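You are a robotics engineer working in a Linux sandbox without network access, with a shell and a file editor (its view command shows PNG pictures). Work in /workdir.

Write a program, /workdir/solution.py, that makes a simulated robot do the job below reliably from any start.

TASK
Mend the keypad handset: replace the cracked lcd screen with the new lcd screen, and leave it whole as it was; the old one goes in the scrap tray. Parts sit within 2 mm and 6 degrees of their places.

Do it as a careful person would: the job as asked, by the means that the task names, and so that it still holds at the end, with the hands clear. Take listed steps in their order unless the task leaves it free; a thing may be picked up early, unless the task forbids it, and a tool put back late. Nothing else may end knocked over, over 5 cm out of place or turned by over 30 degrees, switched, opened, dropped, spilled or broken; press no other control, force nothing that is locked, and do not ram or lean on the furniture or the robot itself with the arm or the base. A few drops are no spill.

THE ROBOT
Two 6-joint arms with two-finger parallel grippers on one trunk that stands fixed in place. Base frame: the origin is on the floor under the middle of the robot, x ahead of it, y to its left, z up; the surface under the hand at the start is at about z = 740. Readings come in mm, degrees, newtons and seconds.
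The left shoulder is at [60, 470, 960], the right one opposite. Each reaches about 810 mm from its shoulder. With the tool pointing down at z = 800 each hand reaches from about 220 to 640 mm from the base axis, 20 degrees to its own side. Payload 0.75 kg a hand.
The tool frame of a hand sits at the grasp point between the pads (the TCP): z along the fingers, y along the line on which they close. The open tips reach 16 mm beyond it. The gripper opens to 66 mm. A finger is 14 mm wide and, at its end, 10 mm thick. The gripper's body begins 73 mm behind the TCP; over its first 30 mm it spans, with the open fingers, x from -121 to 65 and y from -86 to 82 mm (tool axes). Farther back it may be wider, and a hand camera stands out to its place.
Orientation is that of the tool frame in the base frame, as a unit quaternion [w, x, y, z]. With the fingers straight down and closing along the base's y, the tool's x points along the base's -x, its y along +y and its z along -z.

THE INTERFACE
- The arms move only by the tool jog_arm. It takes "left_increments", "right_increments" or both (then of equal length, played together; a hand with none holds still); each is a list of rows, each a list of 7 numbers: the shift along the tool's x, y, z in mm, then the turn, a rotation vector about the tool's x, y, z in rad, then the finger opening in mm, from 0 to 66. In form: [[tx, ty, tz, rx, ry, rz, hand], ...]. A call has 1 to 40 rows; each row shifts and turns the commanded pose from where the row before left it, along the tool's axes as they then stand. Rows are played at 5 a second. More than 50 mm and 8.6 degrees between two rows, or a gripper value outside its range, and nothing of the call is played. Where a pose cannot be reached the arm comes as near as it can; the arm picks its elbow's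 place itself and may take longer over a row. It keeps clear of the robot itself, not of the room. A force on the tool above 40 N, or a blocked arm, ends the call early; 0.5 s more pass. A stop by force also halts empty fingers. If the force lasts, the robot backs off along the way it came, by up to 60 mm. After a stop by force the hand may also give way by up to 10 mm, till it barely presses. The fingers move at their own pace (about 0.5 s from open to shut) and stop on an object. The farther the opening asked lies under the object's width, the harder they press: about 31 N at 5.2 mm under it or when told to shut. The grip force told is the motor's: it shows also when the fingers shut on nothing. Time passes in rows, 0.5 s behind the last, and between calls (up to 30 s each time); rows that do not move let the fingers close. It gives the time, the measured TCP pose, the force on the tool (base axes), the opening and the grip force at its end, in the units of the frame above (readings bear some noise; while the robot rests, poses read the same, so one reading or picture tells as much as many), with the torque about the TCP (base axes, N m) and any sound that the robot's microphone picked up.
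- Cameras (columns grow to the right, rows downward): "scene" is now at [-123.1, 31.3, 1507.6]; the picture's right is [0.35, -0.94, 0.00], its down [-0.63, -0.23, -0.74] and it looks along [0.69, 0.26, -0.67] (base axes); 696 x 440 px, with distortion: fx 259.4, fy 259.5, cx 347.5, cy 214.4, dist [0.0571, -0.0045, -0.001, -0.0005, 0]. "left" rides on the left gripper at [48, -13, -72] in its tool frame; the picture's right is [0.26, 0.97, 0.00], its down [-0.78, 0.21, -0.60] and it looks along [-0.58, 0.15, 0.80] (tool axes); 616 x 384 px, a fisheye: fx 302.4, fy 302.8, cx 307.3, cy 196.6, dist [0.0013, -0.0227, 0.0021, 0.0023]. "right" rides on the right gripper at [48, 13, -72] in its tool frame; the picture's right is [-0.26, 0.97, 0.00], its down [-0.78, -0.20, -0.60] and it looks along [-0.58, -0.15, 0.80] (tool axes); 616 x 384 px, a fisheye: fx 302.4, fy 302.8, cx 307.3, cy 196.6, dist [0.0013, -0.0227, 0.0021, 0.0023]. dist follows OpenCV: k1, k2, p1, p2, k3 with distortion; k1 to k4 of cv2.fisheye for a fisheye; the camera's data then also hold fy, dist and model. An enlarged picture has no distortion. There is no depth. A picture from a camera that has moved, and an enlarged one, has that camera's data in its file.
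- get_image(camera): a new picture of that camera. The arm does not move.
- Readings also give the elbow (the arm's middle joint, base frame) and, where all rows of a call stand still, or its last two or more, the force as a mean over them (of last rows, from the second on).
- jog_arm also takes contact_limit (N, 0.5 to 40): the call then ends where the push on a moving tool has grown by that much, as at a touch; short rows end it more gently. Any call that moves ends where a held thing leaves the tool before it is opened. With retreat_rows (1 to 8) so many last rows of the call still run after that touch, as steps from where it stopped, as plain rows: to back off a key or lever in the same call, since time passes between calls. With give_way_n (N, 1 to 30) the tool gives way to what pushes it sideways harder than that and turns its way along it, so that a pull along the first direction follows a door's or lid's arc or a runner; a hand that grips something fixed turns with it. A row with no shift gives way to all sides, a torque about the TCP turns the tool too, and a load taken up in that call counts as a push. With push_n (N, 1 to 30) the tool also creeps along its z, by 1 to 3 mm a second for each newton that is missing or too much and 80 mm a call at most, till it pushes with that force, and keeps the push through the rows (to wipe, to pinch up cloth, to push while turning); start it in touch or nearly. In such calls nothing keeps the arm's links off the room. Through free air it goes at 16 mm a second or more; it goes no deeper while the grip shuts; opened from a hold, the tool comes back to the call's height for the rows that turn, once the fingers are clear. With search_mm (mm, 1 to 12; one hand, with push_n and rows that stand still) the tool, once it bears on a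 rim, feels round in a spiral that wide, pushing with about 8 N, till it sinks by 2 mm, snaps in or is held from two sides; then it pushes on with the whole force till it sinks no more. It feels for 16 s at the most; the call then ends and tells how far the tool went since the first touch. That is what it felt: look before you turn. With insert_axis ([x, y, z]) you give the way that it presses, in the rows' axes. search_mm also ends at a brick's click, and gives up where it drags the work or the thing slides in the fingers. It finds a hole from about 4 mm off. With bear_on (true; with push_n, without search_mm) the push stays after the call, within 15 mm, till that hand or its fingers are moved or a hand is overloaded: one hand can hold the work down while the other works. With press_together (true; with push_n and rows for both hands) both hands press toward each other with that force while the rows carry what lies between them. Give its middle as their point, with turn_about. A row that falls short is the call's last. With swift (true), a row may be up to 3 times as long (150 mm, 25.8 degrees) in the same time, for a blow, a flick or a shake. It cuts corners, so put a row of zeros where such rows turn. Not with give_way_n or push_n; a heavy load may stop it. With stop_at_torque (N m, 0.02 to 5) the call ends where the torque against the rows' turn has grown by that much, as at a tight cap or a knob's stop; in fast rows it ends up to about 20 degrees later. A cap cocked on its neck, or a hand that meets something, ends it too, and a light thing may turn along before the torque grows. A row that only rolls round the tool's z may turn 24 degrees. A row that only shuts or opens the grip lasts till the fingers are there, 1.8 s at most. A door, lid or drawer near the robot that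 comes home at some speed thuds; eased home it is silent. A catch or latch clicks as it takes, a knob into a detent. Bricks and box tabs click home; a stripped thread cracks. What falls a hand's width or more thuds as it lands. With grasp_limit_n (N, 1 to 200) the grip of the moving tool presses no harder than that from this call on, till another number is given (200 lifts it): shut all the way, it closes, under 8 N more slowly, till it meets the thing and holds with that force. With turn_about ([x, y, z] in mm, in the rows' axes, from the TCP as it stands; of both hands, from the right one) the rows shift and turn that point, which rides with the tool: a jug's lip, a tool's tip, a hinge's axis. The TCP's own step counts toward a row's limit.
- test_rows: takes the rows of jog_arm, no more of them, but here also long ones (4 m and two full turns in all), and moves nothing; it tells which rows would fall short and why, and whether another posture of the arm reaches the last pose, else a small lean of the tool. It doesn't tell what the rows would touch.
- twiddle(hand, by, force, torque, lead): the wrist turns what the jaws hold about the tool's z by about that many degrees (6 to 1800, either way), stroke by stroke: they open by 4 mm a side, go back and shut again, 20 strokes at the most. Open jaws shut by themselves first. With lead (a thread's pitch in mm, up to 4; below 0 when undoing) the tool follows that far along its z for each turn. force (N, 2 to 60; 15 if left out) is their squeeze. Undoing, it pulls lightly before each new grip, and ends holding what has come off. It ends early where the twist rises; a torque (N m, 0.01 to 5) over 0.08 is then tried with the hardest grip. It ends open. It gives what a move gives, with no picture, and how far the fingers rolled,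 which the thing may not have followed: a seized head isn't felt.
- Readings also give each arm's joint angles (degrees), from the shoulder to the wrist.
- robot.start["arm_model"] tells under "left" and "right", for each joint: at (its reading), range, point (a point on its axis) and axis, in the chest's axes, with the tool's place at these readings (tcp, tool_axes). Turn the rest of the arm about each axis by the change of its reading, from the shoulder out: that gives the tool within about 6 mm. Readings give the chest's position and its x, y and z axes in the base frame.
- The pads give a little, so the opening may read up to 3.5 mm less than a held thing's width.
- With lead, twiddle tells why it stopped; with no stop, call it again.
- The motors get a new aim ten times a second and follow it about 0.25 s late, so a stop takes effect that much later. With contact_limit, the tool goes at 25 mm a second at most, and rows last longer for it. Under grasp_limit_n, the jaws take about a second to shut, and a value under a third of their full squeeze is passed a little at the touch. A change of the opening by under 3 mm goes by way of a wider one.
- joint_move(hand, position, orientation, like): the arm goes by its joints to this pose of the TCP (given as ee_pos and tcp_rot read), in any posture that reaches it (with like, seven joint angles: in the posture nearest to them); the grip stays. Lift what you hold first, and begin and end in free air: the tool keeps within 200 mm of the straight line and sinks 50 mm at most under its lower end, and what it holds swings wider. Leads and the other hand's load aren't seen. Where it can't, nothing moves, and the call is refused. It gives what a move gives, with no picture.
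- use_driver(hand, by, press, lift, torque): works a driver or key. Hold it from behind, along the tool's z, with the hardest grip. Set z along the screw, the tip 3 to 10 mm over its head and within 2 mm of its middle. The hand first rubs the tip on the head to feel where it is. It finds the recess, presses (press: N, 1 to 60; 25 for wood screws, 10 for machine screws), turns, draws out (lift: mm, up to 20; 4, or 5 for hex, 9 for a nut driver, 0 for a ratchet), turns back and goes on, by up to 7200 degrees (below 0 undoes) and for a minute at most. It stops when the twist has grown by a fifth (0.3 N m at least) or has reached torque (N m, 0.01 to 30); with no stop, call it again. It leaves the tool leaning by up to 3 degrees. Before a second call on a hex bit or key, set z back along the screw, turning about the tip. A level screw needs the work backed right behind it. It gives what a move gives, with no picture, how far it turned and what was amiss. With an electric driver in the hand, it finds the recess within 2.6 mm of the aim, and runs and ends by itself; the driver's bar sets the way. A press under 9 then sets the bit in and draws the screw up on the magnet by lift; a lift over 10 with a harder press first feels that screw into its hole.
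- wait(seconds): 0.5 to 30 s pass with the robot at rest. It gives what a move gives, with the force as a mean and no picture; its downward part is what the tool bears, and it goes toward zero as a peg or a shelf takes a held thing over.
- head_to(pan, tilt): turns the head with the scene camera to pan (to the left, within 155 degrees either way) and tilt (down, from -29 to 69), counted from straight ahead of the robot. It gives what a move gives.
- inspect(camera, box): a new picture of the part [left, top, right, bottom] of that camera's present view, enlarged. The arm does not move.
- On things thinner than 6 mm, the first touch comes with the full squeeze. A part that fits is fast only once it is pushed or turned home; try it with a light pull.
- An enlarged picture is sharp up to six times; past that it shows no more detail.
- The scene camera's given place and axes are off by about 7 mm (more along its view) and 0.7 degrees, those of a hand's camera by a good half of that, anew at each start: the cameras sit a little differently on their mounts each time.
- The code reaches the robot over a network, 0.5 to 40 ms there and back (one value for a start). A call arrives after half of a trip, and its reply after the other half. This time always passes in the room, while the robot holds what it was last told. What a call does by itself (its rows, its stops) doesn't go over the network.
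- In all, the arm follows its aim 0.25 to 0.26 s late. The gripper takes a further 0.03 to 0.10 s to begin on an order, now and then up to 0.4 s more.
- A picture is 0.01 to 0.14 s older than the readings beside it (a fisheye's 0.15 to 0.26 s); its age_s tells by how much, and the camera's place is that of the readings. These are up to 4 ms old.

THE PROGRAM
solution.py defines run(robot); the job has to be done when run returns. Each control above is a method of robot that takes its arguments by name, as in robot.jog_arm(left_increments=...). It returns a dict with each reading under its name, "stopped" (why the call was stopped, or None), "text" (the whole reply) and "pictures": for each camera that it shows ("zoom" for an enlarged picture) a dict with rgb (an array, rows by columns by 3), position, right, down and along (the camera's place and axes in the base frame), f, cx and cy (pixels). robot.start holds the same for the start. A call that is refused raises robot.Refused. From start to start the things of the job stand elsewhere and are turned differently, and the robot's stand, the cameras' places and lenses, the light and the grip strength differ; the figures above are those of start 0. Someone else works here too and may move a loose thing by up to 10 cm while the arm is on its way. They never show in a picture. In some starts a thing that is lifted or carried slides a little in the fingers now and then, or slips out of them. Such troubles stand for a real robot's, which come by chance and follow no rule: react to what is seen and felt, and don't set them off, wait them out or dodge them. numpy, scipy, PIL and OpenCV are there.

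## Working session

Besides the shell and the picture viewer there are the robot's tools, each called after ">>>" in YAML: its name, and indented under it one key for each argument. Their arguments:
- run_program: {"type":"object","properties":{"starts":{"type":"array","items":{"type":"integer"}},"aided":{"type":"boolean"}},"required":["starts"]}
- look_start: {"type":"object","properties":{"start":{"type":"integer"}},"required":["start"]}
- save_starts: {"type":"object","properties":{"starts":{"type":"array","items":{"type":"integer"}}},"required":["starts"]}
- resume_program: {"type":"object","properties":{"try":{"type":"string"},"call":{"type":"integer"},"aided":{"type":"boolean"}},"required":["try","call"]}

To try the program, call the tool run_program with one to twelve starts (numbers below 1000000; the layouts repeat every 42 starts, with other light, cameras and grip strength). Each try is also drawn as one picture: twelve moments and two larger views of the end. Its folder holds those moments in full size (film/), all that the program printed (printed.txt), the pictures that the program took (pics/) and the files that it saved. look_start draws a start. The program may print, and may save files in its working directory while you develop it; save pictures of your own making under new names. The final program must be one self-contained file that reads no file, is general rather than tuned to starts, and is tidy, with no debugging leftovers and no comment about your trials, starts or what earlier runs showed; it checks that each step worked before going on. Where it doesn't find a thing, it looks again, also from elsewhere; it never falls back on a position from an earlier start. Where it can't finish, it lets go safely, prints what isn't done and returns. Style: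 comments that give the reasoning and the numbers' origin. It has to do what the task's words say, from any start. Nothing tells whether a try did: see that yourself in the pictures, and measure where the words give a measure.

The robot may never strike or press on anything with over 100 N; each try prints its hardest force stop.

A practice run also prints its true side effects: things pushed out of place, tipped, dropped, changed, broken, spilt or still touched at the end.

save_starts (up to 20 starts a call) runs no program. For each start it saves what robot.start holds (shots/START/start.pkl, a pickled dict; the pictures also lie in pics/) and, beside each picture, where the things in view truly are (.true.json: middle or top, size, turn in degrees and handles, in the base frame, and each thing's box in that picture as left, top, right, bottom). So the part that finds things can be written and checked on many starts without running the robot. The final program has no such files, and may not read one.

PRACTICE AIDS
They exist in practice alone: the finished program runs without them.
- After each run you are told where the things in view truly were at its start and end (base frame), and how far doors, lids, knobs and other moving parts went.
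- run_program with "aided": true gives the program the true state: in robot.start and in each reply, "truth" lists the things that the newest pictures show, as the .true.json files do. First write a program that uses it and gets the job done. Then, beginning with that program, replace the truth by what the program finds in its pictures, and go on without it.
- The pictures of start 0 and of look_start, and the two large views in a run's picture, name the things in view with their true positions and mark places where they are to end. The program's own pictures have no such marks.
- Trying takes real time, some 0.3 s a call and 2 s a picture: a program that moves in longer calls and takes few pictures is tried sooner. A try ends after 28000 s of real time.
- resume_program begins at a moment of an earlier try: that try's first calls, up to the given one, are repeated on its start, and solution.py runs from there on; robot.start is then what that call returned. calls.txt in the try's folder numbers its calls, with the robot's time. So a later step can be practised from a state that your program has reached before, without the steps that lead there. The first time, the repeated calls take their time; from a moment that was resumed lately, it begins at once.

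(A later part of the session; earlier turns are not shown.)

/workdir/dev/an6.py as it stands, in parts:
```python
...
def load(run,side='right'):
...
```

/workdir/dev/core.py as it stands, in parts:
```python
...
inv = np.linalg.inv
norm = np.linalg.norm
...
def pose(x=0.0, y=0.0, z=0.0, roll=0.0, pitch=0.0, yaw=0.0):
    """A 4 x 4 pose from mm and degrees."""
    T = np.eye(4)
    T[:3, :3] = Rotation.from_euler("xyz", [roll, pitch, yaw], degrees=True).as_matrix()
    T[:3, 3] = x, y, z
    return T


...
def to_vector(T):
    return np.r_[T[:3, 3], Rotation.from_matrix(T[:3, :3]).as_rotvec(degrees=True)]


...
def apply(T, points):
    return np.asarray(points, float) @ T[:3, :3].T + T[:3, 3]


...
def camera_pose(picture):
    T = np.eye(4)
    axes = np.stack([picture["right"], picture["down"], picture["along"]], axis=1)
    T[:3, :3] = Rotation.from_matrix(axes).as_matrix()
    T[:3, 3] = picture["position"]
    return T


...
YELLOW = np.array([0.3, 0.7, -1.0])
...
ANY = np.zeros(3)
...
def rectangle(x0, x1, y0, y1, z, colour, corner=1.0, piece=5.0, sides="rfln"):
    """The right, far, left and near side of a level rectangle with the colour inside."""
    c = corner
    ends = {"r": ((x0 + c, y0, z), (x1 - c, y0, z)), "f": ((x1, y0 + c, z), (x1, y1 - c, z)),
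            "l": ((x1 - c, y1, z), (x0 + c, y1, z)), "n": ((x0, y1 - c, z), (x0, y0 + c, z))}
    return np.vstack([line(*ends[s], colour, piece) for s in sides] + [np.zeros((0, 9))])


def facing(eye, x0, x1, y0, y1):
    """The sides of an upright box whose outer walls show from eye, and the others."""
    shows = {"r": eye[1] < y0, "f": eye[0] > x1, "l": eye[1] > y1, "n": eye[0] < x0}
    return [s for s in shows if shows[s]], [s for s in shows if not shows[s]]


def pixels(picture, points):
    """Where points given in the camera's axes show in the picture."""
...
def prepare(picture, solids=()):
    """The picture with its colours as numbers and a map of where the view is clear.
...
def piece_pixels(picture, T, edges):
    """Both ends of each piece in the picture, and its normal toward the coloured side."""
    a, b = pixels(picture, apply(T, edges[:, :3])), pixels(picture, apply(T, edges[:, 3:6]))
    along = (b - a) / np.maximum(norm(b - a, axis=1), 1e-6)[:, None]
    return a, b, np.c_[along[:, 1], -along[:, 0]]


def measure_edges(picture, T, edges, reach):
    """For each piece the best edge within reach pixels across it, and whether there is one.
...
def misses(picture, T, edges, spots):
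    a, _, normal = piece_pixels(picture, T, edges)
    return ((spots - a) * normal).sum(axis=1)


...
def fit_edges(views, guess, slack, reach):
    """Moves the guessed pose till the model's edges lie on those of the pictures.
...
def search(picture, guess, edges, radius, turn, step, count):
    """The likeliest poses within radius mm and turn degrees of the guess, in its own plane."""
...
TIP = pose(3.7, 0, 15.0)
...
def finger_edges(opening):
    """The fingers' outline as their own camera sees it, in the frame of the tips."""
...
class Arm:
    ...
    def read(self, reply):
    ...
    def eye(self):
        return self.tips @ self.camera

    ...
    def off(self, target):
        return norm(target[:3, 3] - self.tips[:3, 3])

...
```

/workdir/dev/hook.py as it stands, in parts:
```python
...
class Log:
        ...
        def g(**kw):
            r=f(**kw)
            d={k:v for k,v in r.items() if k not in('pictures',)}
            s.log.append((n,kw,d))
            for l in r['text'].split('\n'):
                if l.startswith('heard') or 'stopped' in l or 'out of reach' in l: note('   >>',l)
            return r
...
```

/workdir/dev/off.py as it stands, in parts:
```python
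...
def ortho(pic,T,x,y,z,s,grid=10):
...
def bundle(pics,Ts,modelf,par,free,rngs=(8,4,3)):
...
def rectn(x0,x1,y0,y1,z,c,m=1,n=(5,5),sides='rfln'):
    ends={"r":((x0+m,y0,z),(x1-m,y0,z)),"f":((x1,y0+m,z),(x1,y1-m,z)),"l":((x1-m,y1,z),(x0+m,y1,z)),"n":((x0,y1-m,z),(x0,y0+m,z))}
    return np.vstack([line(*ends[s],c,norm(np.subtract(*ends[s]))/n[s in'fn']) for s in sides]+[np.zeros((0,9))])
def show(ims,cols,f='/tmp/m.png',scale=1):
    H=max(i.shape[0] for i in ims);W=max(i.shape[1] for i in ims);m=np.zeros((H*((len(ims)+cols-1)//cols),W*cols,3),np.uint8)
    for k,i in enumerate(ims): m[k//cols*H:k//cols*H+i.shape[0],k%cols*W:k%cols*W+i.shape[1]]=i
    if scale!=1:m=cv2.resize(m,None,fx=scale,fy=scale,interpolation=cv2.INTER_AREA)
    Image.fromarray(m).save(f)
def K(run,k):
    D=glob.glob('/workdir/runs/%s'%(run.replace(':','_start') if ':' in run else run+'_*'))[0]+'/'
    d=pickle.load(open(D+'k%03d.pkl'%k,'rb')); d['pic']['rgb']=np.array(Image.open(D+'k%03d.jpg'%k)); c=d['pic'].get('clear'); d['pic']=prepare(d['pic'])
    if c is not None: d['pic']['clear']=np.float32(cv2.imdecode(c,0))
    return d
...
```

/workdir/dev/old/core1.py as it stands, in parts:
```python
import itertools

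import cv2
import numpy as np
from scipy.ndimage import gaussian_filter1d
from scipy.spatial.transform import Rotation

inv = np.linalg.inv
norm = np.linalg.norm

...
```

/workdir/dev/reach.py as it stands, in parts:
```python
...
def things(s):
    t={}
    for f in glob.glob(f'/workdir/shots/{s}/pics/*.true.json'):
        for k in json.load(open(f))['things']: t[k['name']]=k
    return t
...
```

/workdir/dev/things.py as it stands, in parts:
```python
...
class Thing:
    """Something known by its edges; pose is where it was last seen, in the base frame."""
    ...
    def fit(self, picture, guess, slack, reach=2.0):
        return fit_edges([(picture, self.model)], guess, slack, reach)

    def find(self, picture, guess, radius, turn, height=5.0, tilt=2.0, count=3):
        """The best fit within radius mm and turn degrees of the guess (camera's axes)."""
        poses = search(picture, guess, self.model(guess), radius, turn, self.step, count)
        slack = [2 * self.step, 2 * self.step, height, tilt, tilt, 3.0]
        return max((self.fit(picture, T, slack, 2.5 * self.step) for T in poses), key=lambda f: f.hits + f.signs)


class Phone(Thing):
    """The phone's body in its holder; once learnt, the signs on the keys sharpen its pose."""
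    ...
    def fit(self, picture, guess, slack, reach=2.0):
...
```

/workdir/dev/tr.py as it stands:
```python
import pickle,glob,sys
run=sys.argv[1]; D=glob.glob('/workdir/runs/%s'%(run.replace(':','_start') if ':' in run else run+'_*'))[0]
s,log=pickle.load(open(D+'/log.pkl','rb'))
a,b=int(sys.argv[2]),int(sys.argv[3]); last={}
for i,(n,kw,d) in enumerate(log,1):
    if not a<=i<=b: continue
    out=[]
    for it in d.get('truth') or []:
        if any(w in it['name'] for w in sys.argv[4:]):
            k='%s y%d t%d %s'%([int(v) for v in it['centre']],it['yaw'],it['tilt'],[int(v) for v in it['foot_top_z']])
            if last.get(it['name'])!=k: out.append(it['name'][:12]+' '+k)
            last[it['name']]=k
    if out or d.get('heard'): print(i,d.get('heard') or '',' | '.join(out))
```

View /tmp/m.png

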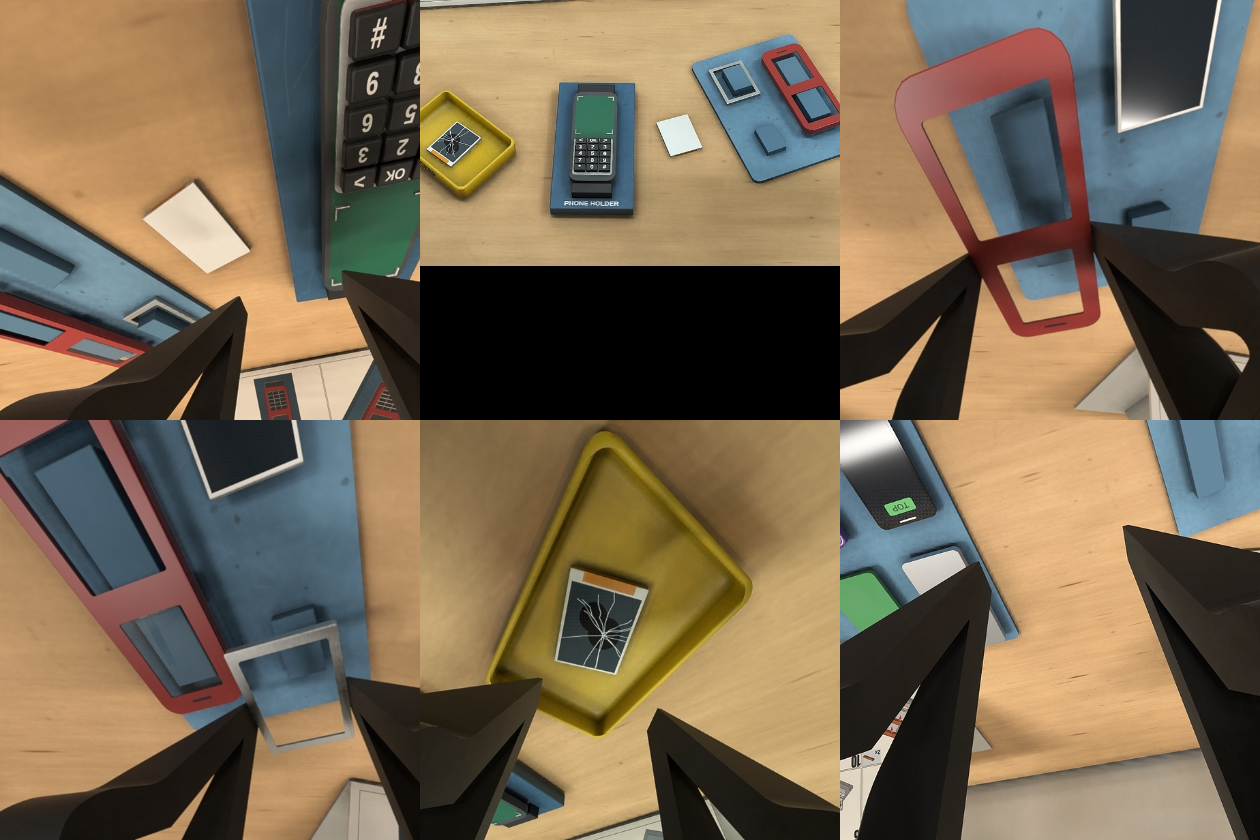

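```bash
cd /workdir; grep -E "^(1[5-7][0-9]|4[89][0-9]) .* (at|held)" runs/030_start11/notes.txt | cut -c1-80 | sed 's/  */ /g' | head -44 | paste - - ; python3 dev/tr.py 030:11 152 172 bezel | cut -c1-70| paste - - ; python3 dev/tr.py 030:11 482 492 bezel | cut -c1-70| paste - -
```

```text
150 k39 held bezel 65/67+0 [-3.64 -1.39 0.72 -0.08 -0.86 0.33]	153 k40 held bezel 66/67+0 [-0.05 -0.02 0.09 -0.04 -0.07 -0.09]
155 k41 held bezel 53/67+0 [-0.04 -0.03 -0.06 -0.23 0.20 -0.15]	155 at [-0.10 0.55 3.47 0.30 0.06 -0.17]
157 k42 held bezel 60/67+0 [-0.11 0.03 0.10 0.09 1.08 0.08]	157 at [1.12 1.55 2.90 0.38 1.19 0.16]
159 k43 held bezel 60/67+0 [-0.09 0.01 0.09 0.24 0.45 -0.03]	159 at [1.37 1.49 2.84 0.52 1.69 0.08]
161 k44 held bezel 58/67+0 [0.07 -0.01 -0.01 -0.08 -0.07 -0.01]	161 at [1.57 1.81 2.79 0.54 1.74 -0.04]
163 k45 held bezel 67/67+0 [0.13 0.00 0.03 0.08 -0.40 0.06]	165 k46 held bezel 66/67+0 [-0.15 0.00 0.05 -0.18 0.28 -0.07]
165 at [-0.17 0.88 3.55 -0.03 0.19 -0.26]	167 k47 held bezel 60/67+0 [-0.12 0.03 0.18 0.33 1.44 0.14]
167 at [2.45 1.59 2.77 0.09 1.39 0.23]	170 k48 held bezel 66/67+0 [0.07 -0.04 -0.02 0.14 0.04 -0.00]
172 k49 held bezel 59/67+0 [-0.07 -0.03 0.07 -0.08 0.01 -0.09]	172 at [-0.35 0.44 3.49 0.04 -0.08 0.05]
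174 k50 held bezel 65/67+0 [-0.16 0.05 0.12 -0.15 1.44 0.00]	174 at [0.68 1.33 2.91 -0.08 1.09 0.20]
176 k51 held bezel 66/67+0 [0.00 0.00 0.13 0.45 0.55 0.08]	176 at [1.77 1.74 2.80 0.39 1.41 0.38]
178 k52 held bezel 60/67+0 [-0.00 -0.03 0.07 -0.07 -0.13 -0.05]	481 k157 held bezel 65/67+0 [0.12 -0.36 0.35 -0.28 0.20 0.25]
484 k158 held bezel 67/67+0 [-0.03 0.00 0.04 0.06 0.02 -0.09]	486 k159 held bezel 62/67+0 [-0.09 0.01 0.07 -0.03 0.08 -0.01]
486 at [0.37 0.29 2.66 -0.06 0.08 -0.13]	488 k160 held bezel 59/67+0 [0.02 -0.00 -0.07 0.02 -0.09 0.02]
488 at [0.08 0.34 0.52 -0.02 0.18 -0.16]	
152  screen bezel [493, -49, 779] y-90 t1 [776, 782]	154  screen bezel [494, -49, 776] y-90 t1 [773, 779]
156  screen bezel [495, -49, 775] y-90 t2 [772, 779]	160  screen bezel [495, -48, 775] y-90 t2 [772, 779]
162  screen bezel [493, -51, 779] y-90 t1 [776, 782]	164  screen bezel [494, -49, 776] y-90 t1 [773, 779]
166  screen bezel [496, -49, 775] y-90 t2 [772, 779]	168  screen bezel [494, -50, 779] y-90 t1 [776, 782]
169  screen bezel [494, -51, 778] y-90 t1 [775, 781]	171  screen bezel [493, -50, 776] y-90 t1 [773, 779]
482  screen bezel [488, -48, 782] y-90 t0 [780, 785]	483  screen bezel [489, -51, 779] y-90 t0 [777, 781]
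485  screen bezel [490, -50, 775] y-90 t0 [773, 778]	487 snap screen bezel [489, -50, 773] y-90 t0 [771, 776]
489  screen bezel [489, -50, 773] y-90 t0 [770, 775]	
```

```bash
cd /workdir; cat > /tmp/v.py <<'E'
import sys; sys.argv=['']
exec(open('/workdir/dev/off.py').read())
ims=[]
for run,k in [('030:11',38),('030:11',39),('030:11',40),('028:5',44),('030:12',35),('030:11',157)]:
    d=K(run,k); p=d['pic']; f=[x for x in d['fits'] if x[1]=='bezel'][0]; T=f[2]
    c=pixels(p,apply(T,[(x,y,z) for x in(-33,33) for y in(-22,22) for z in (0,5)])); lo=c.min(0).astype(int).clip(0); hi=c.max(0).astype(int)
    s=400/max(hi-lo); im=cv2.resize(p['rgb'][lo[1]:hi[1],lo[0]:hi[0]],None,fx=s,fy=s,interpolation=cv2.INTER_CUBIC)
    a,b,_=piece_pixels(p,T,f[3])
    for u in (a+b)/2: cv2.circle(im,tuple(np.rint((u-lo+.5)*s-.5).astype(int)),1,(0,255,0),-1)
    ims.append(im)
show(ims,3)
E
python3 /tmp/v.py
```

```text
(no output)
```

View /tmp/m.png

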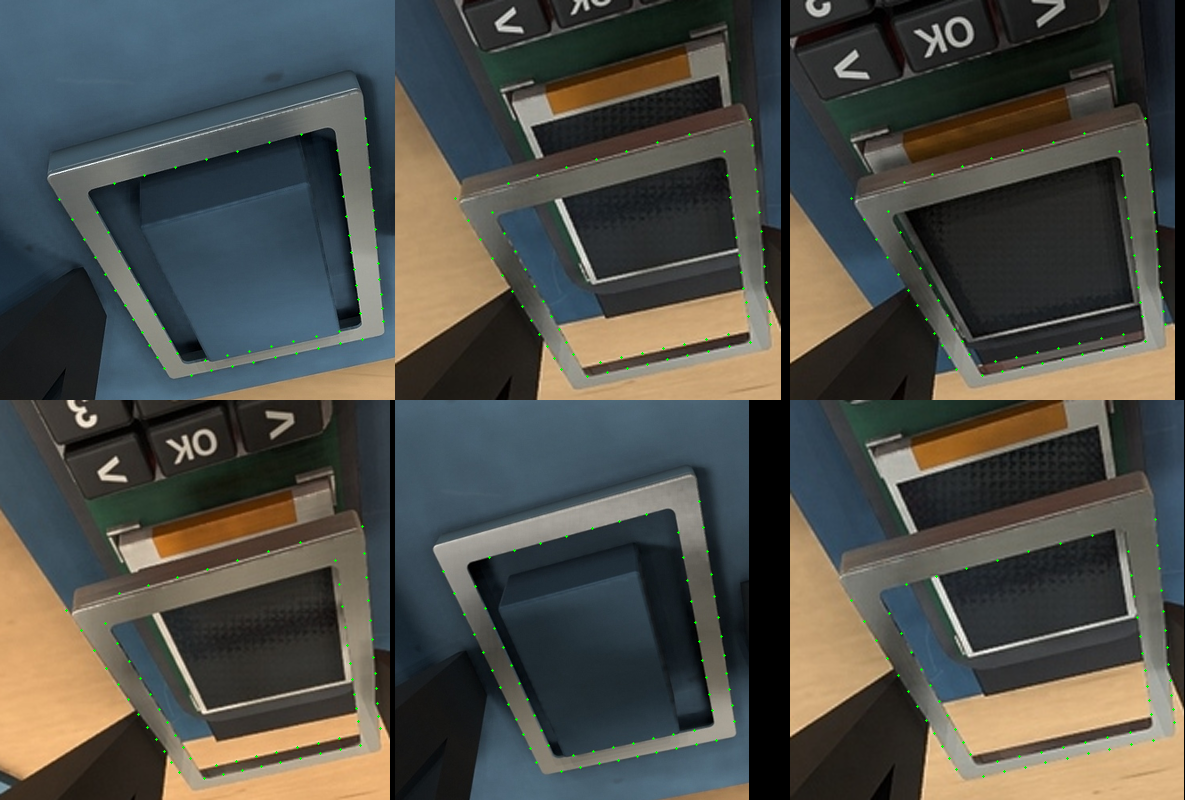

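```bash
cd /workdir; cat > /tmp/b.py <<'E'
import sys; sys.argv=['']
exec(open('/workdir/dev/off.py').read()); exec(open('/workdir/dev/things.py').read())
pics=[];Ts=[]
for run,k in [('030:11',157),('030:11',158),('030:11',38),('028:16',44),('027:0',38),('030:12',15),('030:4',42),('030:10',14),('030:12',14)]:
    d=K(run,k); f=[x for x in d['fits'] if x[1]=='bezel']
    if f: pics.append(prepare(d['pic']));Ts.append(f[0][2])
print(len(pics))
def m(p,e,i):
    return np.vstack([rectn(-p['a'],p['a'],-20.3,20.3,5.1,ANY,2,(10,8)),rectn(-p['w'],p['w'],-p['v'],p['v'],5.1,ANY,2,(10,8)),
      rectn(-p['a'],p['a'],-20.3,20.3,p['zb'],ANY,2,(10,8),'n'),rectn(-p['xi'],p['xi'],-14,14,p['zb'],ANY,2,(10,8),'f')])
for xi in (24.3,23.3):
    par,T2=bundle(pics,Ts,m,dict(a=25.2,w=21.5,v=16.5,zb=0.3,xi=xi),['a','w','v','zb','xi'],(6,4,3))
for p,T,i in zip(pics,T2,range(9)):
    e=m(par,0,0); sp,ok,_=measure_edges(p,T,e,3); ok&=abs(misses(p,T,e,sp))<1
    print(inv(T)[:3,3],''.join('x' if o else '.' for o in ok))
E
python3 /tmp/b.py; cat runs/030_start9/pics/010_zoom.json; grep -n "jog_arm\|inspect" runs/030_start9/calls.txt | head -8 | cut -c1-150
```

```text
7
med 0.11 a=25.36(0.02) w=21.50(0.02) v=16.48(0.01) zb=0.32(0.02) xi=24.53(0.03)
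med 0.11 a=25.36(0.02) w=21.50(0.02) v=16.48(0.01) zb=0.32(0.02) xi=24.53(0.03)
[-70.55 10.28 71.68] xxxxxx.xxxxxxxxxxxxx.xxxxxxx........xxxxxxxxxxxxxxxxxxxxxxxx.xxxxxxxxxxxxxxxxxxxxxxxxxxx
[-70.54 10.38 71.61] xxxxxxxxxxxxxxxxxxxxxxxxxxxx........xxxxxxxxxxxxxxxxxxxxxxxxxxxxxxxxxxxxxxxxxx..xxxxxxx.
[-71.28 10.18 71.35] xxxxxxxxxxxxxxxxxxxxxxxxxxxxxxxxxxxxxxxxxxxxxxx......xxxxxxxxxxxxxxxxxxxxxxxxxxx........
[-80.63 9.13 52.15] xxxxxxxxxx.x.xxxxxxx.xxxxxxxxxxxxx..xxxxxxxx.xxxxxxxxxxxxxxxxxxxxxxxxxxxxxxxxxxxxxxxxxxx
[-69.50 15.43 68.51] xxxxxx.xxxxxxxxxxxxx.xxxxxxx.......xxxxxxxxxxxxxxxxxxxxxxxxxxxxxxxxxxxxxxxxxxxxxxxxxxxxx
[-46.52 13.88 114.39] xxxxxxxxxxxxxxxxxxxxxxxxxxxxxxxxxxxxxxxxxxxxxxxxxxxxxxxxxxxxxxxxxxxxxxxx........xxxxxxxx
[-48.20 13.44 86.18] xxxxxx.xxxxxxxxxxxxxxxxxx.x.xxxxxxxxxxxxxxxxxxxxxxxxxxxxxxxxxxxxxxxxxxxxxxxxx.xxxxxxxxxx
{"position": [248.9, -319.5, 1068.4], "right": [0.2504, 0.9676, 0.0339], "down": [0.7181, -0.2091, 0.6637], "along": [0.6493, -0.1419, -0.7472], "f": 408.4, "cx": 305.1, "cy": 299.8, "age_s": 0.183}1:1 3.3 s jog_arm
3:3 6.8 s jog_arm
6:6 8.9 s inspect
7:7 13.6 s jog_arm
8:8 13.6 s inspect
9:9 14.9 s jog_arm
10:10 15.0 s inspect
11:11 20.8 s jog_arm
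```

```bash
cd /workdir; cat > /tmp/c.py <<'E'
import sys; A=sys.argv[1:]; sys.argv=['']
exec(open('/workdir/dev/off.py').read())
ims=[]
for run in A:
    D='/workdir/runs/'+run
    s,log=pickle.load(open(D+'/log.pkl','rb'))
    idx=[i for i,(n,kw,d) in enumerate(log,1) if n=='inspect' and kw['camera']=='right'][:2]
    views=[]
    for i in idx:
        f=sorted(glob.glob(D+'/pics/*_zoom.png')); f=[x for x in f if int(x.split('/')[-1][:3])>=i][0]
        pic=json.load(open(f[:-3]+'json')); pic['rgb']=np.array(Image.open(f).convert('RGB'))
        d=log[i-2][2]; e=finger_edges(d['right_opening']); views.append((prepare(pic),lambda T,e=e:e))
    j=json.load(open(D+'/pics/000_right.json')); w,x,y,z=s['right_tcp_rot']; tool=np.eye(4); tool[:3,:3]=Rotation.from_quat([x,y,z,w]).as_matrix(); tool[:3,3]=s['right_ee_pos']
    cam=inv(tool@TIP)@camera_pose(j)
    # zoom pictures look along other axes
    fits=[fit_edges(views, inv(cam) @ pose(x, y, 0), [4, 4, 4, 0.3, 0.3, 0.3], 3.0) for x in (-4, 0, 4) for y in (-4, 0, 4)]
    b=max(fits,key=lambda f:f.hits); print(run,idx,[f.hits for f in fits],b.shown,to_vector(cam@b.T))
    for p,m in views:
        im=p['rgb'].copy(); e=m(0); sp,ok,_=measure_edges(p,b.T,e,3.0); r=misses(p,b.T,e,sp); a,bb,_=piece_pixels(p,b.T,e)
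        for u,o,rr in zip((a+bb)/2,ok,r): cv2.circle(im,tuple(np.rint(u).astype(int)),3,(0,255,0) if o and abs(rr)<1 else (255,0,255) if o else (255,255,255),-1)
        ims.append(im); print(np.round(r,1).tolist())
show(ims[:2],2,scale=.8)
E
python3 /tmp/c.py 030_start9
```

```text
030_start9 [8, 10] [21, 21, 20, 28, 28, 19, 27, 22, 24] 83 [2.63 -3.34 -5.25 -0.16 0.37 0.16]
[-2.7, 3.1, 1.0, -2.9, -0.1, -0.1, -0.1, -0.0, 0.0, 0.0, 0.0, 0.0, 0.1, -6.0, -2.7, 1.1, -6.8, -6.0, -7.2, -6.3, -7.2, -2.2, -2.1, -2.0, 0.1, -0.0, 0.0, 0.1, 0.0, -0.0, 0.0, -0.0, -0.1, -0.0, 0.2, 0.2, 0.1, 0.0, -0.0, -0.1, -0.2, -0.2]
[-3.3, 1.7, -2.4, -6.6, -7.2, -6.6, -4.5, -0.9, 2.0, -6.0, 2.3, -1.7, 0.2, 0.4, -3.2, -0.9, 1.6, -1.2, 0.3, -2.3, 1.6, 2.0, 2.4, -2.4, -6.6, -0.9, -2.2, -0.9, -3.2, 0.5, -2.4, 0.4, 1.4, -1.5, -2.7, -1.0, -6.0, -7.3, -6.0, -3.1, -6.2, -7.2]
```

View /tmp/m.png

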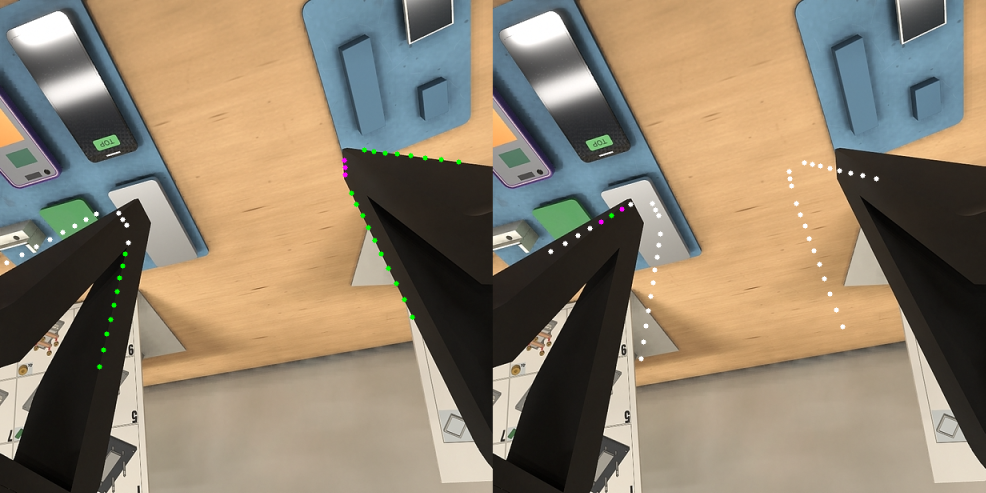

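```bash
cd /workdir; sed -i "s|f=\[x for x in f if int(x.split('/')\[-1\]\[:3\])>=i\]\[0\]|f=f[sum(n=='inspect' for n,_,_ in log[:i-1])]|" /tmp/c.py; python3 /tmp/c.py 030_start9
```

```text
030_start9 [8, 10] [38, 38, 18, 31, 38, 26, 19, 14, 29] 84 [-3.04 -1.53 1.73 0.03 -0.06 -0.11]
[-1.7, -0.2, 0.7, 0.0, 0.1, 0.1, 0.1, 0.1, 0.0, 0.1, 0.2, 0.1, 0.1, -2.0, 0.1, 2.5, -1.0, -7.3, -0.9, 0.6, 0.9, 3.0, 5.0, -3.3, 0.2, -0.0, -0.1, -0.2, -0.4, -0.6, -0.7, -0.9, -1.1, -1.3, 0.0, 2.1, -3.2, 2.7, -1.7, 2.0, -0.9, -2.4]
[-0.5, -3.0, -2.0, -0.0, -0.0, -0.0, -0.1, -0.1, -0.1, -0.1, -0.1, -0.2, -0.2, 0.0, -1.3, 1.0, 1.0, 1.3, 1.8, -7.0, 0.6, -1.4, -1.5, -1.1, 1.1, 1.0, 0.9, 0.8, 0.7, 0.5, 0.4, 0.2, 0.2, -0.0, -2.6, -0.1, -1.4, -2.2, -2.6, 1.7, -1.0, -0.5]
```

View /tmp/m.png

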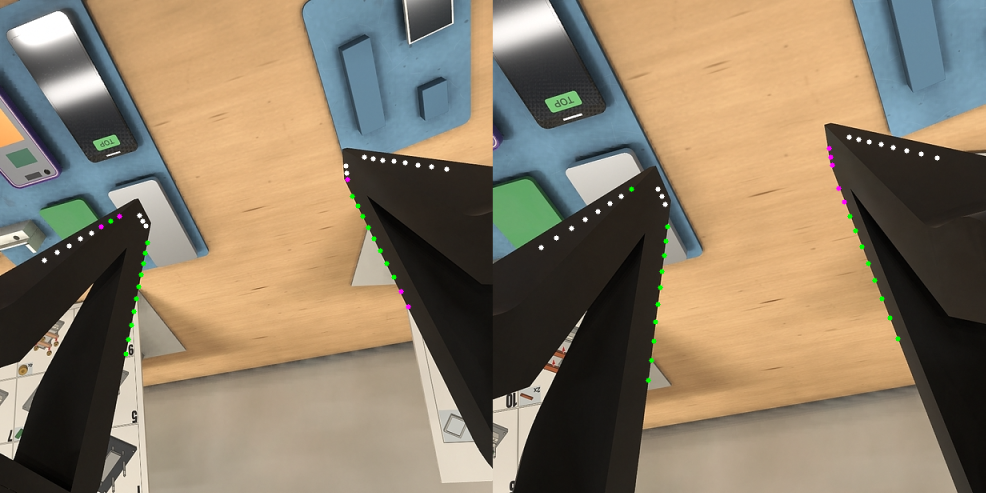

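```bash
cd /workdir; python3 - <<'E'
s=open('/tmp/c.py').read()
a=s.index("    fits=[fit_edges"); b=s.index("    for p,m in views")
s=s[:a]+'''    import itertools
    n=0;b=None
    for sh in sorted(itertools.product((-8,-4,0,4,8),(-8,-4,0,4,8),(-6,0,6)),key=norm):
        f=fit_edges(views, inv(cam) @ pose(*sh), [4, 4, 4, 0.3, 0.3, 0.3], 3.0); n+=1
        if b is None or f.hits>b.hits: b=f
        if b.share>0.92: break
    print(run,n,b.hits,b.shown,to_vector(cam@b.T))
    continue
'''+s[b:]
s=s.replace("show(ims[:2],2,scale=.8)","")
open('/tmp/c2.py','w').write(s)
E
python3 /tmp/c2.py $(ls runs | grep -E "^0(27|28|30)")
```

```text
027_start0 1 84 84 [0.39 -2.20 -0.74 0.17 0.24 -0.10]
027_start16 4 81 81 [0.59 5.49 -3.48 -0.39 -0.02 -0.36]
027_start8 75 73 82 [2.08 2.58 -3.94 0.03 0.13 -0.00]
028_start16 4 81 81 [0.54 5.48 -3.40 -0.42 -0.03 -0.38]
028_start5 75 75 84 [0.10 2.65 -0.13 0.07 0.19 0.06]
030_start10 1 83 84 [-1.30 1.47 -4.79 0.10 -0.11 -0.32]
030_start11 2 84 84 [-4.21 1.95 -0.20 -0.31 -0.00 0.18]
030_start12 1 84 84 [1.13 -0.87 0.58 -0.02 -0.21 0.07]
030_start3 5 82 82 [7.19 1.75 -5.45 0.02 -0.05 -0.13]
030_start4 1 84 84 [-4.17 0.05 5.96 -0.22 0.35 0.33]
030_start6 5 83 84 [4.53 -1.46 -0.06 -0.05 0.12 -0.74]
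030_start7 10 78 84 [-1.32 0.13 -3.85 -0.17 -0.34 0.05]
030_start9 13 84 84 [-2.35 -1.50 6.32 -0.18 0.37 0.21]
```

```bash
cd /workdir; cat > /tmp/v.py <<'E'
import sys; sys.argv=['']
exec(open('/workdir/dev/off.py').read())
ims=[]
for run,k in [('030:6',36),('030:6',38),('030:6',39)]:
    d=K(run,k); p=d['pic']; f=[x for x in d['fits'] if 'tray' in x[1]][0]; T=f[2]
    im=p['rgb'].copy(); e=f[3]; sp,ok,_=measure_edges(p,T,e,3.0); r=misses(p,T,e,sp); a,bb,_=piece_pixels(p,T,e)
    for u,o,rr in zip((a+bb)/2,ok,r): cv2.circle(im,tuple(np.rint(u).astype(int)),3,(0,255,0) if o and abs(rr)<1 else (255,0,255) if o else (255,255,255),-1)
    ims.append(im)
    y=np.log(p['rgb']+12.)@YELLOW; ims.append(np.repeat(np.uint8(np.clip(y*150,0,255))[...,None],3,2))
show(ims[0::2]+ims[1::2],3,scale=.55)
E
python3 /tmp/v.py
```

```text
(no output)
```

View /tmp/m.png

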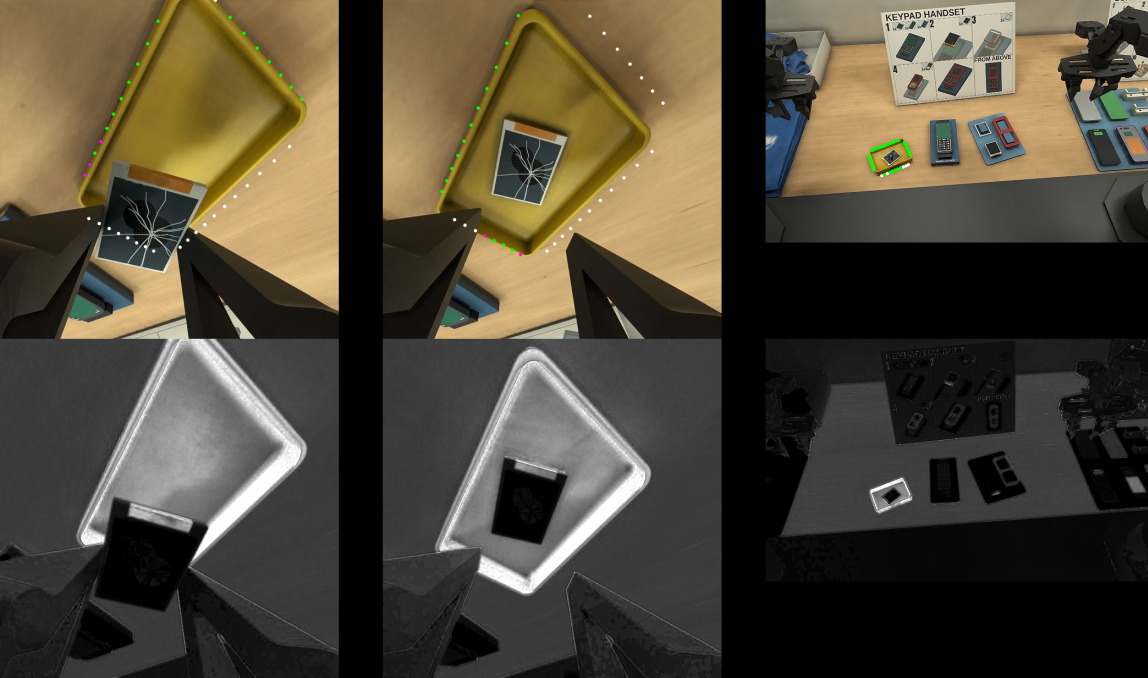

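```bash
cd /workdir; ls shots | wc -l; python3 - <<'E'
import json,glob,collections
S=collections.defaultdict(lambda:collections.defaultdict(list))
for d in sorted(glob.glob('/workdir/shots/*'),key=lambda x:int(x.split('/')[-1])):
    seen=set()
    for f in glob.glob(d+'/**/*.true.json',recursive=True):
        j=json.load(open(f)); its=j if isinstance(j,list) else j.get('things') or j.get('truth') or list(j.values())[0]
        for it in its:
            if it['name'] in seen: continue
            seen.add(it['name'])
            if any(k in it['name'] for k in('scrap','spare','holder','lcd','front','bezel','keypad')) and 'leaflet' not in it['name']:
                S[it['name']][str(it.get('size'))+str(it.get('foot_top_z'))].append(d.split('/')[-1])
for k,v in S.items(): print(k,{a:(b if len(v)>1 else len(b)) for a,b in v.items()})
E
```

```text
20
new lcd screen {'[36.0, 46.0, 4.0][753.0, 757.0]': 20}
keypad {'[40.0, 44.0, 7.0][770.0, 777.0]': 20}
phone front {'[50.0, 115.0, 8.0][768.0, 776.0]': 20}
cracked lcd screen {'[36.0, 46.0, 4.0][770.0, 774.0]': 20}
scrap {'[104.0, 74.0]None': 20}
spare screen board {'[130.0, 170.0, 20.0][740.0, 760.0]': 20}
scrap tray {'[110.0, 80.0, 22.0][740.0, 762.0]': 20}
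phone holder {'[84.0, 160.0, 27.0][740.0, 767.0]': 20}
keypad phone {'[47.0, 112.0, 10.0][762.0, 772.0]': 13}
screen bezel {'[41.0, 51.0, 5.0][770.0, 775.0]': 5}
```

```bash
cd /workdir; cat > dev/calls.py <<'E'
import pickle,glob,sys,numpy as np
np.set_printoptions(precision=1,suppress=True,linewidth=200)
D=glob.glob('/workdir/runs/%s'%sys.argv[1].replace(':','_start'))[0]
s,log=pickle.load(open(D+'/log.pkl','rb'))
for i,(n,kw,d) in enumerate(log,1):
    if not int(sys.argv[2])<=i<=int(sys.argv[3]) or n!='jog_arm': continue
    side='left' if 'left_increments' in kw else 'right'; r=np.array(kw[side+'_increments'])
    print(i,len(r),'cmd',r[:,:3].sum(0),'g',r[-1,6],'at',np.array(d[side+'_ee_pos']),'F',np.array(d[side+'_force']),d[side+'_opening'],d.get('heard') or '')
E
grep -E "heard" runs/030_start10/notes.txt runs/028_start5/notes.txt | cut -c1-80; python3 dev/calls.py 030:10 256 267; python3 dev/calls.py 028:5 198 207
```

```text
runs/030_start10/notes.txt:30      >> heard: pop
runs/030_start10/notes.txt:55      >> heard: pop
runs/030_start10/notes.txt:261      >> heard: snap
runs/030_start10/notes.txt:263      >> heard: pop
runs/030_start10/notes.txt:292      >> heard: snap
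runs/028_start5/notes.txt:27      >> heard: pop
runs/028_start5/notes.txt:55      >> heard: pop
runs/028_start5/notes.txt:201      >> heard: snap
runs/028_start5/notes.txt:204      >> heard: pop
runs/028_start5/notes.txt:228      >> heard: snap
runs/028_start5/notes.txt:230      >> heard: snap
257 11 cmd [2.3 0.3 4.1] g 0.0 at [ 394.  -101.8  788.3] F [-5.6 -7.6  1.3] 39.9 
259 18 cmd [ 4.2 -1.2  3.6] g 0.0 at [ 394.3 -101.   786.1] F [1.7 1.2 3.3] 39.9 
261 18 cmd [ 3.8 -2.8  8.6] g 0.0 at [ 394.1 -101.3  785.4] F [ 2.1  3.  11.4] 39.9 snap
263 2 cmd [ -5.4   4.6 -10.5] g 0.0 at [ 394.2 -101.2  785.6] F [0.1 1.  3.1] 39.8 pop
264 3 cmd [0. 0. 0.] g 46.6 at [ 393.8 -101.4  786. ] F [-4.1 -4.   0.5] 46.5 
265 9 cmd [ -2.9   1.5 -15. ] g 46.6 at [ 393.8 -101.4  793.5] F [-0.7 -1.5 -2.6] 46.5 
266 8 cmd [ -2.1  -0.5 -19.9] g 46.6 at [ 393.9 -101.3  814.3] F [ 1.   1.5 -2.1] 46.5 
199 18 cmd [ 4.1 -1.   1.5] g 0.0 at [392.8  43.8 786.6] F [-2.7 -5.   1.8] 39.5 
201 18 cmd [0.7 0.  1.7] g 0.0 at [392.6  44.  785.8] F [-4.3 -8.9  3.8] 39.5 snap
203 2 cmd [-1.4  2.6 -3.8] g 0.0 at [392.4  43.9 785.7] F [ -6.4 -15.7   1.6] 39.5 
204 3 cmd [0. 0. 0.] g 46.6 at [392.9  43.8 786.1] F [ -4.5 -10.2   3.3] 46.8 pop
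205 9 cmd [ -8.5   1.5 -13.1] g 46.6 at [391.8  42.9 790. ] F [ 0.3 -1.3 -2.9] 46.8 
206 8 cmd [ -9.4  -0.  -17.1] g 46.6 at [392.5  43.2 811.1] F [ 3.   6.2 -3.5] 46.8 
```

```bash
cd /workdir; for f in runs/02[5-9]*/notes.txt runs/030*/notes.txt; do python3 - $f <<'E'
import sys,re
part=None;out=[];snap=False;F=''
for l in open(sys.argv[1]):
    if '=====' in l: part=l.split()[2]+' '+l.split()[3]
    if part not in('seat bezel',): continue
    if 'heard: ' in l: out.append(l.split('heard: ')[1].strip())
    if 'stirred' in l or ' down [' in l: F=l.split()[-1][:-1]
    if ' at [' in l:
        v=[float(x) for x in re.search(r'\[(.*)\]',l).group(1).split()]
        if v[2]<1.0: out.append('(%.2f %.2f %.2f|%.1f %.1f %.1f F%s)'%(*v,F))
if out: print(sys.argv[1][5:16],' '.join(out)[:700])
E
done
```

```text
025_start1/ snap (-0.06 0.03 -0.28|0.1 -0.2 0.2 F3.80)
027_start0/ (-0.60 0.38 0.02|-0.1 -0.4 0.4 F4.30) (-0.58 0.32 0.09|-0.3 -0.4 0.4 F4.50) (-0.49 0.41 -0.02|-0.4 -0.5 0.4 F8.30) snap (-0.80 0.18 0.10|-0.4 -0.3 0.5 F4.00)
027_start8/ snap pop (0.16 0.34 -0.43|0.3 -0.1 0.1 F4.80) (0.25 0.24 -0.46|0.2 -0.1 0.2 F8.50) (0.37 0.40 -0.54|0.1 -0.1 0.3 F8.70) snap (-0.23 0.06 -0.21|-0.1 -0.0 0.2 F4.00)
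028_start5/ snap (-0.88 0.36 0.13|-0.9 -0.5 0.7 F3.80) pop
029_start16 snap pop
030_start10 (0.21 0.30 0.71|0.1 -0.1 0.3 F3.40) (0.39 0.37 -0.22|0.1 -0.3 0.3 F4.60) (0.34 0.35 -0.34|0.1 -0.2 0.3 F11.00) (0.37 0.34 -0.40|0.1 -0.2 0.4 F16.90) (0.36 0.33 -0.45|0.3 -0.1 0.3 F20.80) (0.32 -0.09 0.84|0.1 -0.5 0.2 F3.60) (0.52 0.33 -0.14|0.2 -0.7 0.2 F6.10) (0.46 0.33 -0.30|0.2 -0.4 0.3 F10.90) (0.47 0.32 -0.32|0.3 -0.4 0.4 F15.70) (0.47 0.30 -0.38|0.3 -0.3 0.4 F21.60) (0.26 0.22 0.35|-0.1 -0.3 0.6 F3.30) snap (0.04 0.06 -0.24|-0.1 -0.2 0.5 F11.40) pop
030_start11 snap (0.08 0.34 0.52|-0.0 0.2 -0.2 F0.50)
030_start12 (-0.20 -0.06 0.92|-0.2 0.1 -0.1 F2.90) snap (-0.06 0.09 -0.06|0.0 0.1 -0.1 F6.40)
030_start4/ snap (-0.41 0.11 0.09|0.2 -0.0 0.0 F4.40)
030_start6/ snap (-0.07 0.04 -0.09|-0.0 -0.0 0.2 F4.90)
```

```bash
cd /workdir; grep -E "^(9[6-9]|10[0-9]|11[0-8]) " runs/030_start10/notes.txt | grep -v " land" | cut -c1-100 | sed 's/  */ /g'; python3 dev/tr.py 030:10 96 118 new | cut -c1-70 | paste - -; grep -h "held .* \[" runs/030_start{4,6,11,12,7,3}/notes.txt | awk '{print $(NF-2)}' | tr -d '-' | sort -n | tail -8 | tr '\n' ' '
```

```text
97 k23 lying new screen 71/71+0 [-30.78 -130.18 -16.89 0.31 -0.10 -17.41]
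100 k24 lying new screen 63/71+0 [-31.26 -130.25 -16.43 0.29 -0.03 -17.36]
103 k25 lying new screen 61/71+0 [-31.35 -130.35 -16.58 0.22 -0.04 -17.37]
103 beside [-0.25 0.55 -0.09 0.05 0.12 -0.03]
105 k26 lying new screen 61/71+0 [-30.85 -130.30 -16.61 0.35 -0.05 -17.21]
105 beside [0.44 0.59 -1.06 -0.02 0.15 -0.32]
107 k27 lying new screen 61/71+0 [-31.23 -130.15 -16.46 0.23 -0.06 -17.32]
107 beside [0.35 0.58 0.39 0.01 0.05 0.26]
109 k28 lying new screen 61/71+0 [-31.13 -130.03 -16.67 0.23 -0.06 -17.28]
109 beside [0.32 0.37 0.89 -0.03 -0.04 -0.21]
111 k29 lying new screen 61/71+0 [-31.42 -130.29 -16.55 0.28 0.04 -17.43]
111 beside [-0.89 0.52 -0.12 0.24 0.12 -0.07]
113 gripped [2.39 -0.67 0.08 -0.26 -0.03 0.37] 34.9
118 k30 held new screen 68/71+0 [1.98 0.63 0.76 3.26 -0.20 0.30]
118 k30 visit phone holder 48/48+137 [366.78 -101.96 769.62 0.02 -0.02 -0.69]
96  new lcd scre [333, -230, 755] y-108 t0 [753, 757]	112  new lcd scre [334, -229, 756] y-108 t3 [753, 759]
113  new lcd scre [334, -230, 756] y-107 t3 [753, 759]	114  new lcd scre [335, -229, 768] y-107 t4 [765, 771]
115  new lcd scre [336, -228, 781] y-107 t4 [778, 785]	116  new lcd scre [337, -228, 797] y-107 t4 [794, 801]
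117  new lcd scre [387, -101, 793] y-90 t3 [790, 796]	
0.59 0.62 0.69 0.72 0.81 0.89 1.52 1.72 
```

```bash
cd /workdir; cat > /tmp/v.py <<'E'
import sys; sys.argv=['']
exec(open('/workdir/dev/off.py').read()); exec(open('/workdir/dev/things.py').read())
d=K('029:5',59); p=prepare(d['pic']); eye=d['eye']
b=Thing('b',board_edges,(85,65),750,3.0); f=b.find(p,inv(eye)@pose(427,-146,750),30,30,2,.5); print(f.hits,f.shown)
ph=Phone(); ph.closed=False; g=ph.find(p,inv(eye)@pose(365,50,770),30,10,2,.5); print(g.hits,g.shown)
d2=K('030:12',9); T=[x for x in d2['fits'] if 'board' in x[1]][0][2]
show([ortho(p,f.T,(-90,90),(-70,70),3,3),ortho(d2['pic'],T,(-90,90),(-70,70),3,3),ortho(p,g.T,(-90,90),(-50,50),-3,3)],3)
E
python3 /tmp/v.py
```

```text
35 53
85 90
```

View /tmp/m.png

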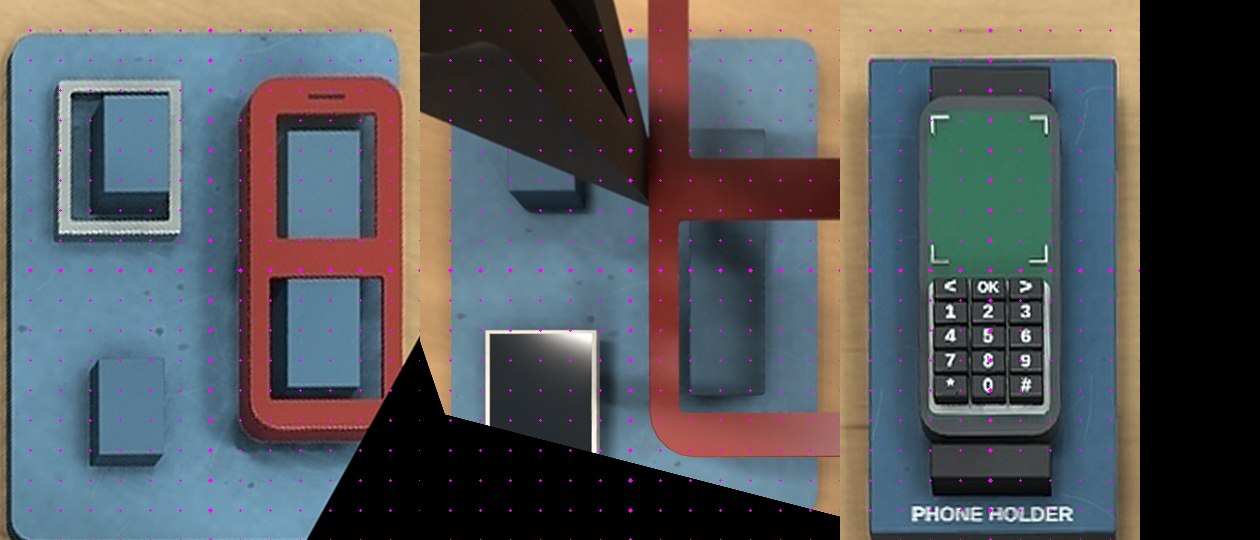

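```bash
cd /workdir; cat > /tmp/b.py <<'E'
import sys; sys.argv=['']
exec(open('/workdir/dev/off.py').read()); exec(open('/workdir/dev/things.py').read())
for s in (3,4,6,7,9,10,11,12):
    d=K('030:%d'%s,1); p=d['pic']; T=[x for x in d['fits'] if 'tray' in x[1]][0][2]; out=[]
    for inset,zb in [(0,-4),(1,-4),(2,-4),(3,-4),(4,-4),(5,-4),(6,-4)]:
        def ed(eye):
            sh,hi=facing(eye,-40,40,-55,55)
            return np.vstack([rectangle(-40,40,-55,55,18,YELLOW,10,8,hi),rectangle(inset-40,40-inset,inset-55,55-inset,zb,YELLOW,10,8,sh)])
        f=Thing('t',ed,(40,55),0,3).fit(p,T,[6,6,.5,.3,.3,3],6); out.append(f.hits)
    print(s,np.round(inv(T)[:3,3]),out,f.shown,'%.2f px/mm'%(p['f']/norm(T[:3,3])))
E
python3 /tmp/b.py
```

```text
3 [-531.00 -94.00 749.00] [16, 16, 17, 22, 25, 27, 31] 35 0.57 px/mm
4 [-351.00 -412.00 750.00] [21, 21, 20, 19, 19, 27, 29] 35 0.57 px/mm
6 [-481.00 13.00 749.00] [32, 28, 27, 28, 37, 37, 37] 37 0.59 px/mm
7 [-460.00 -193.00 749.00] [22, 21, 25, 26, 25, 25, 20] 35 0.58 px/mm
9 [-366.00 -306.00 752.00] [23, 20, 19, 26, 26, 29, 25] 35 0.59 px/mm
10 [-511.00 22.00 750.00] [20, 21, 21, 20, 20, 23, 25] 37 0.58 px/mm
11 [-589.00 -250.00 745.00] [24, 29, 35, 33, 28, 28, 21] 35 0.54 px/mm
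12 [-525.00 148.00 747.00] [19, 22, 29, 29, 30, 27, 28] 35 0.57 px/mm
```

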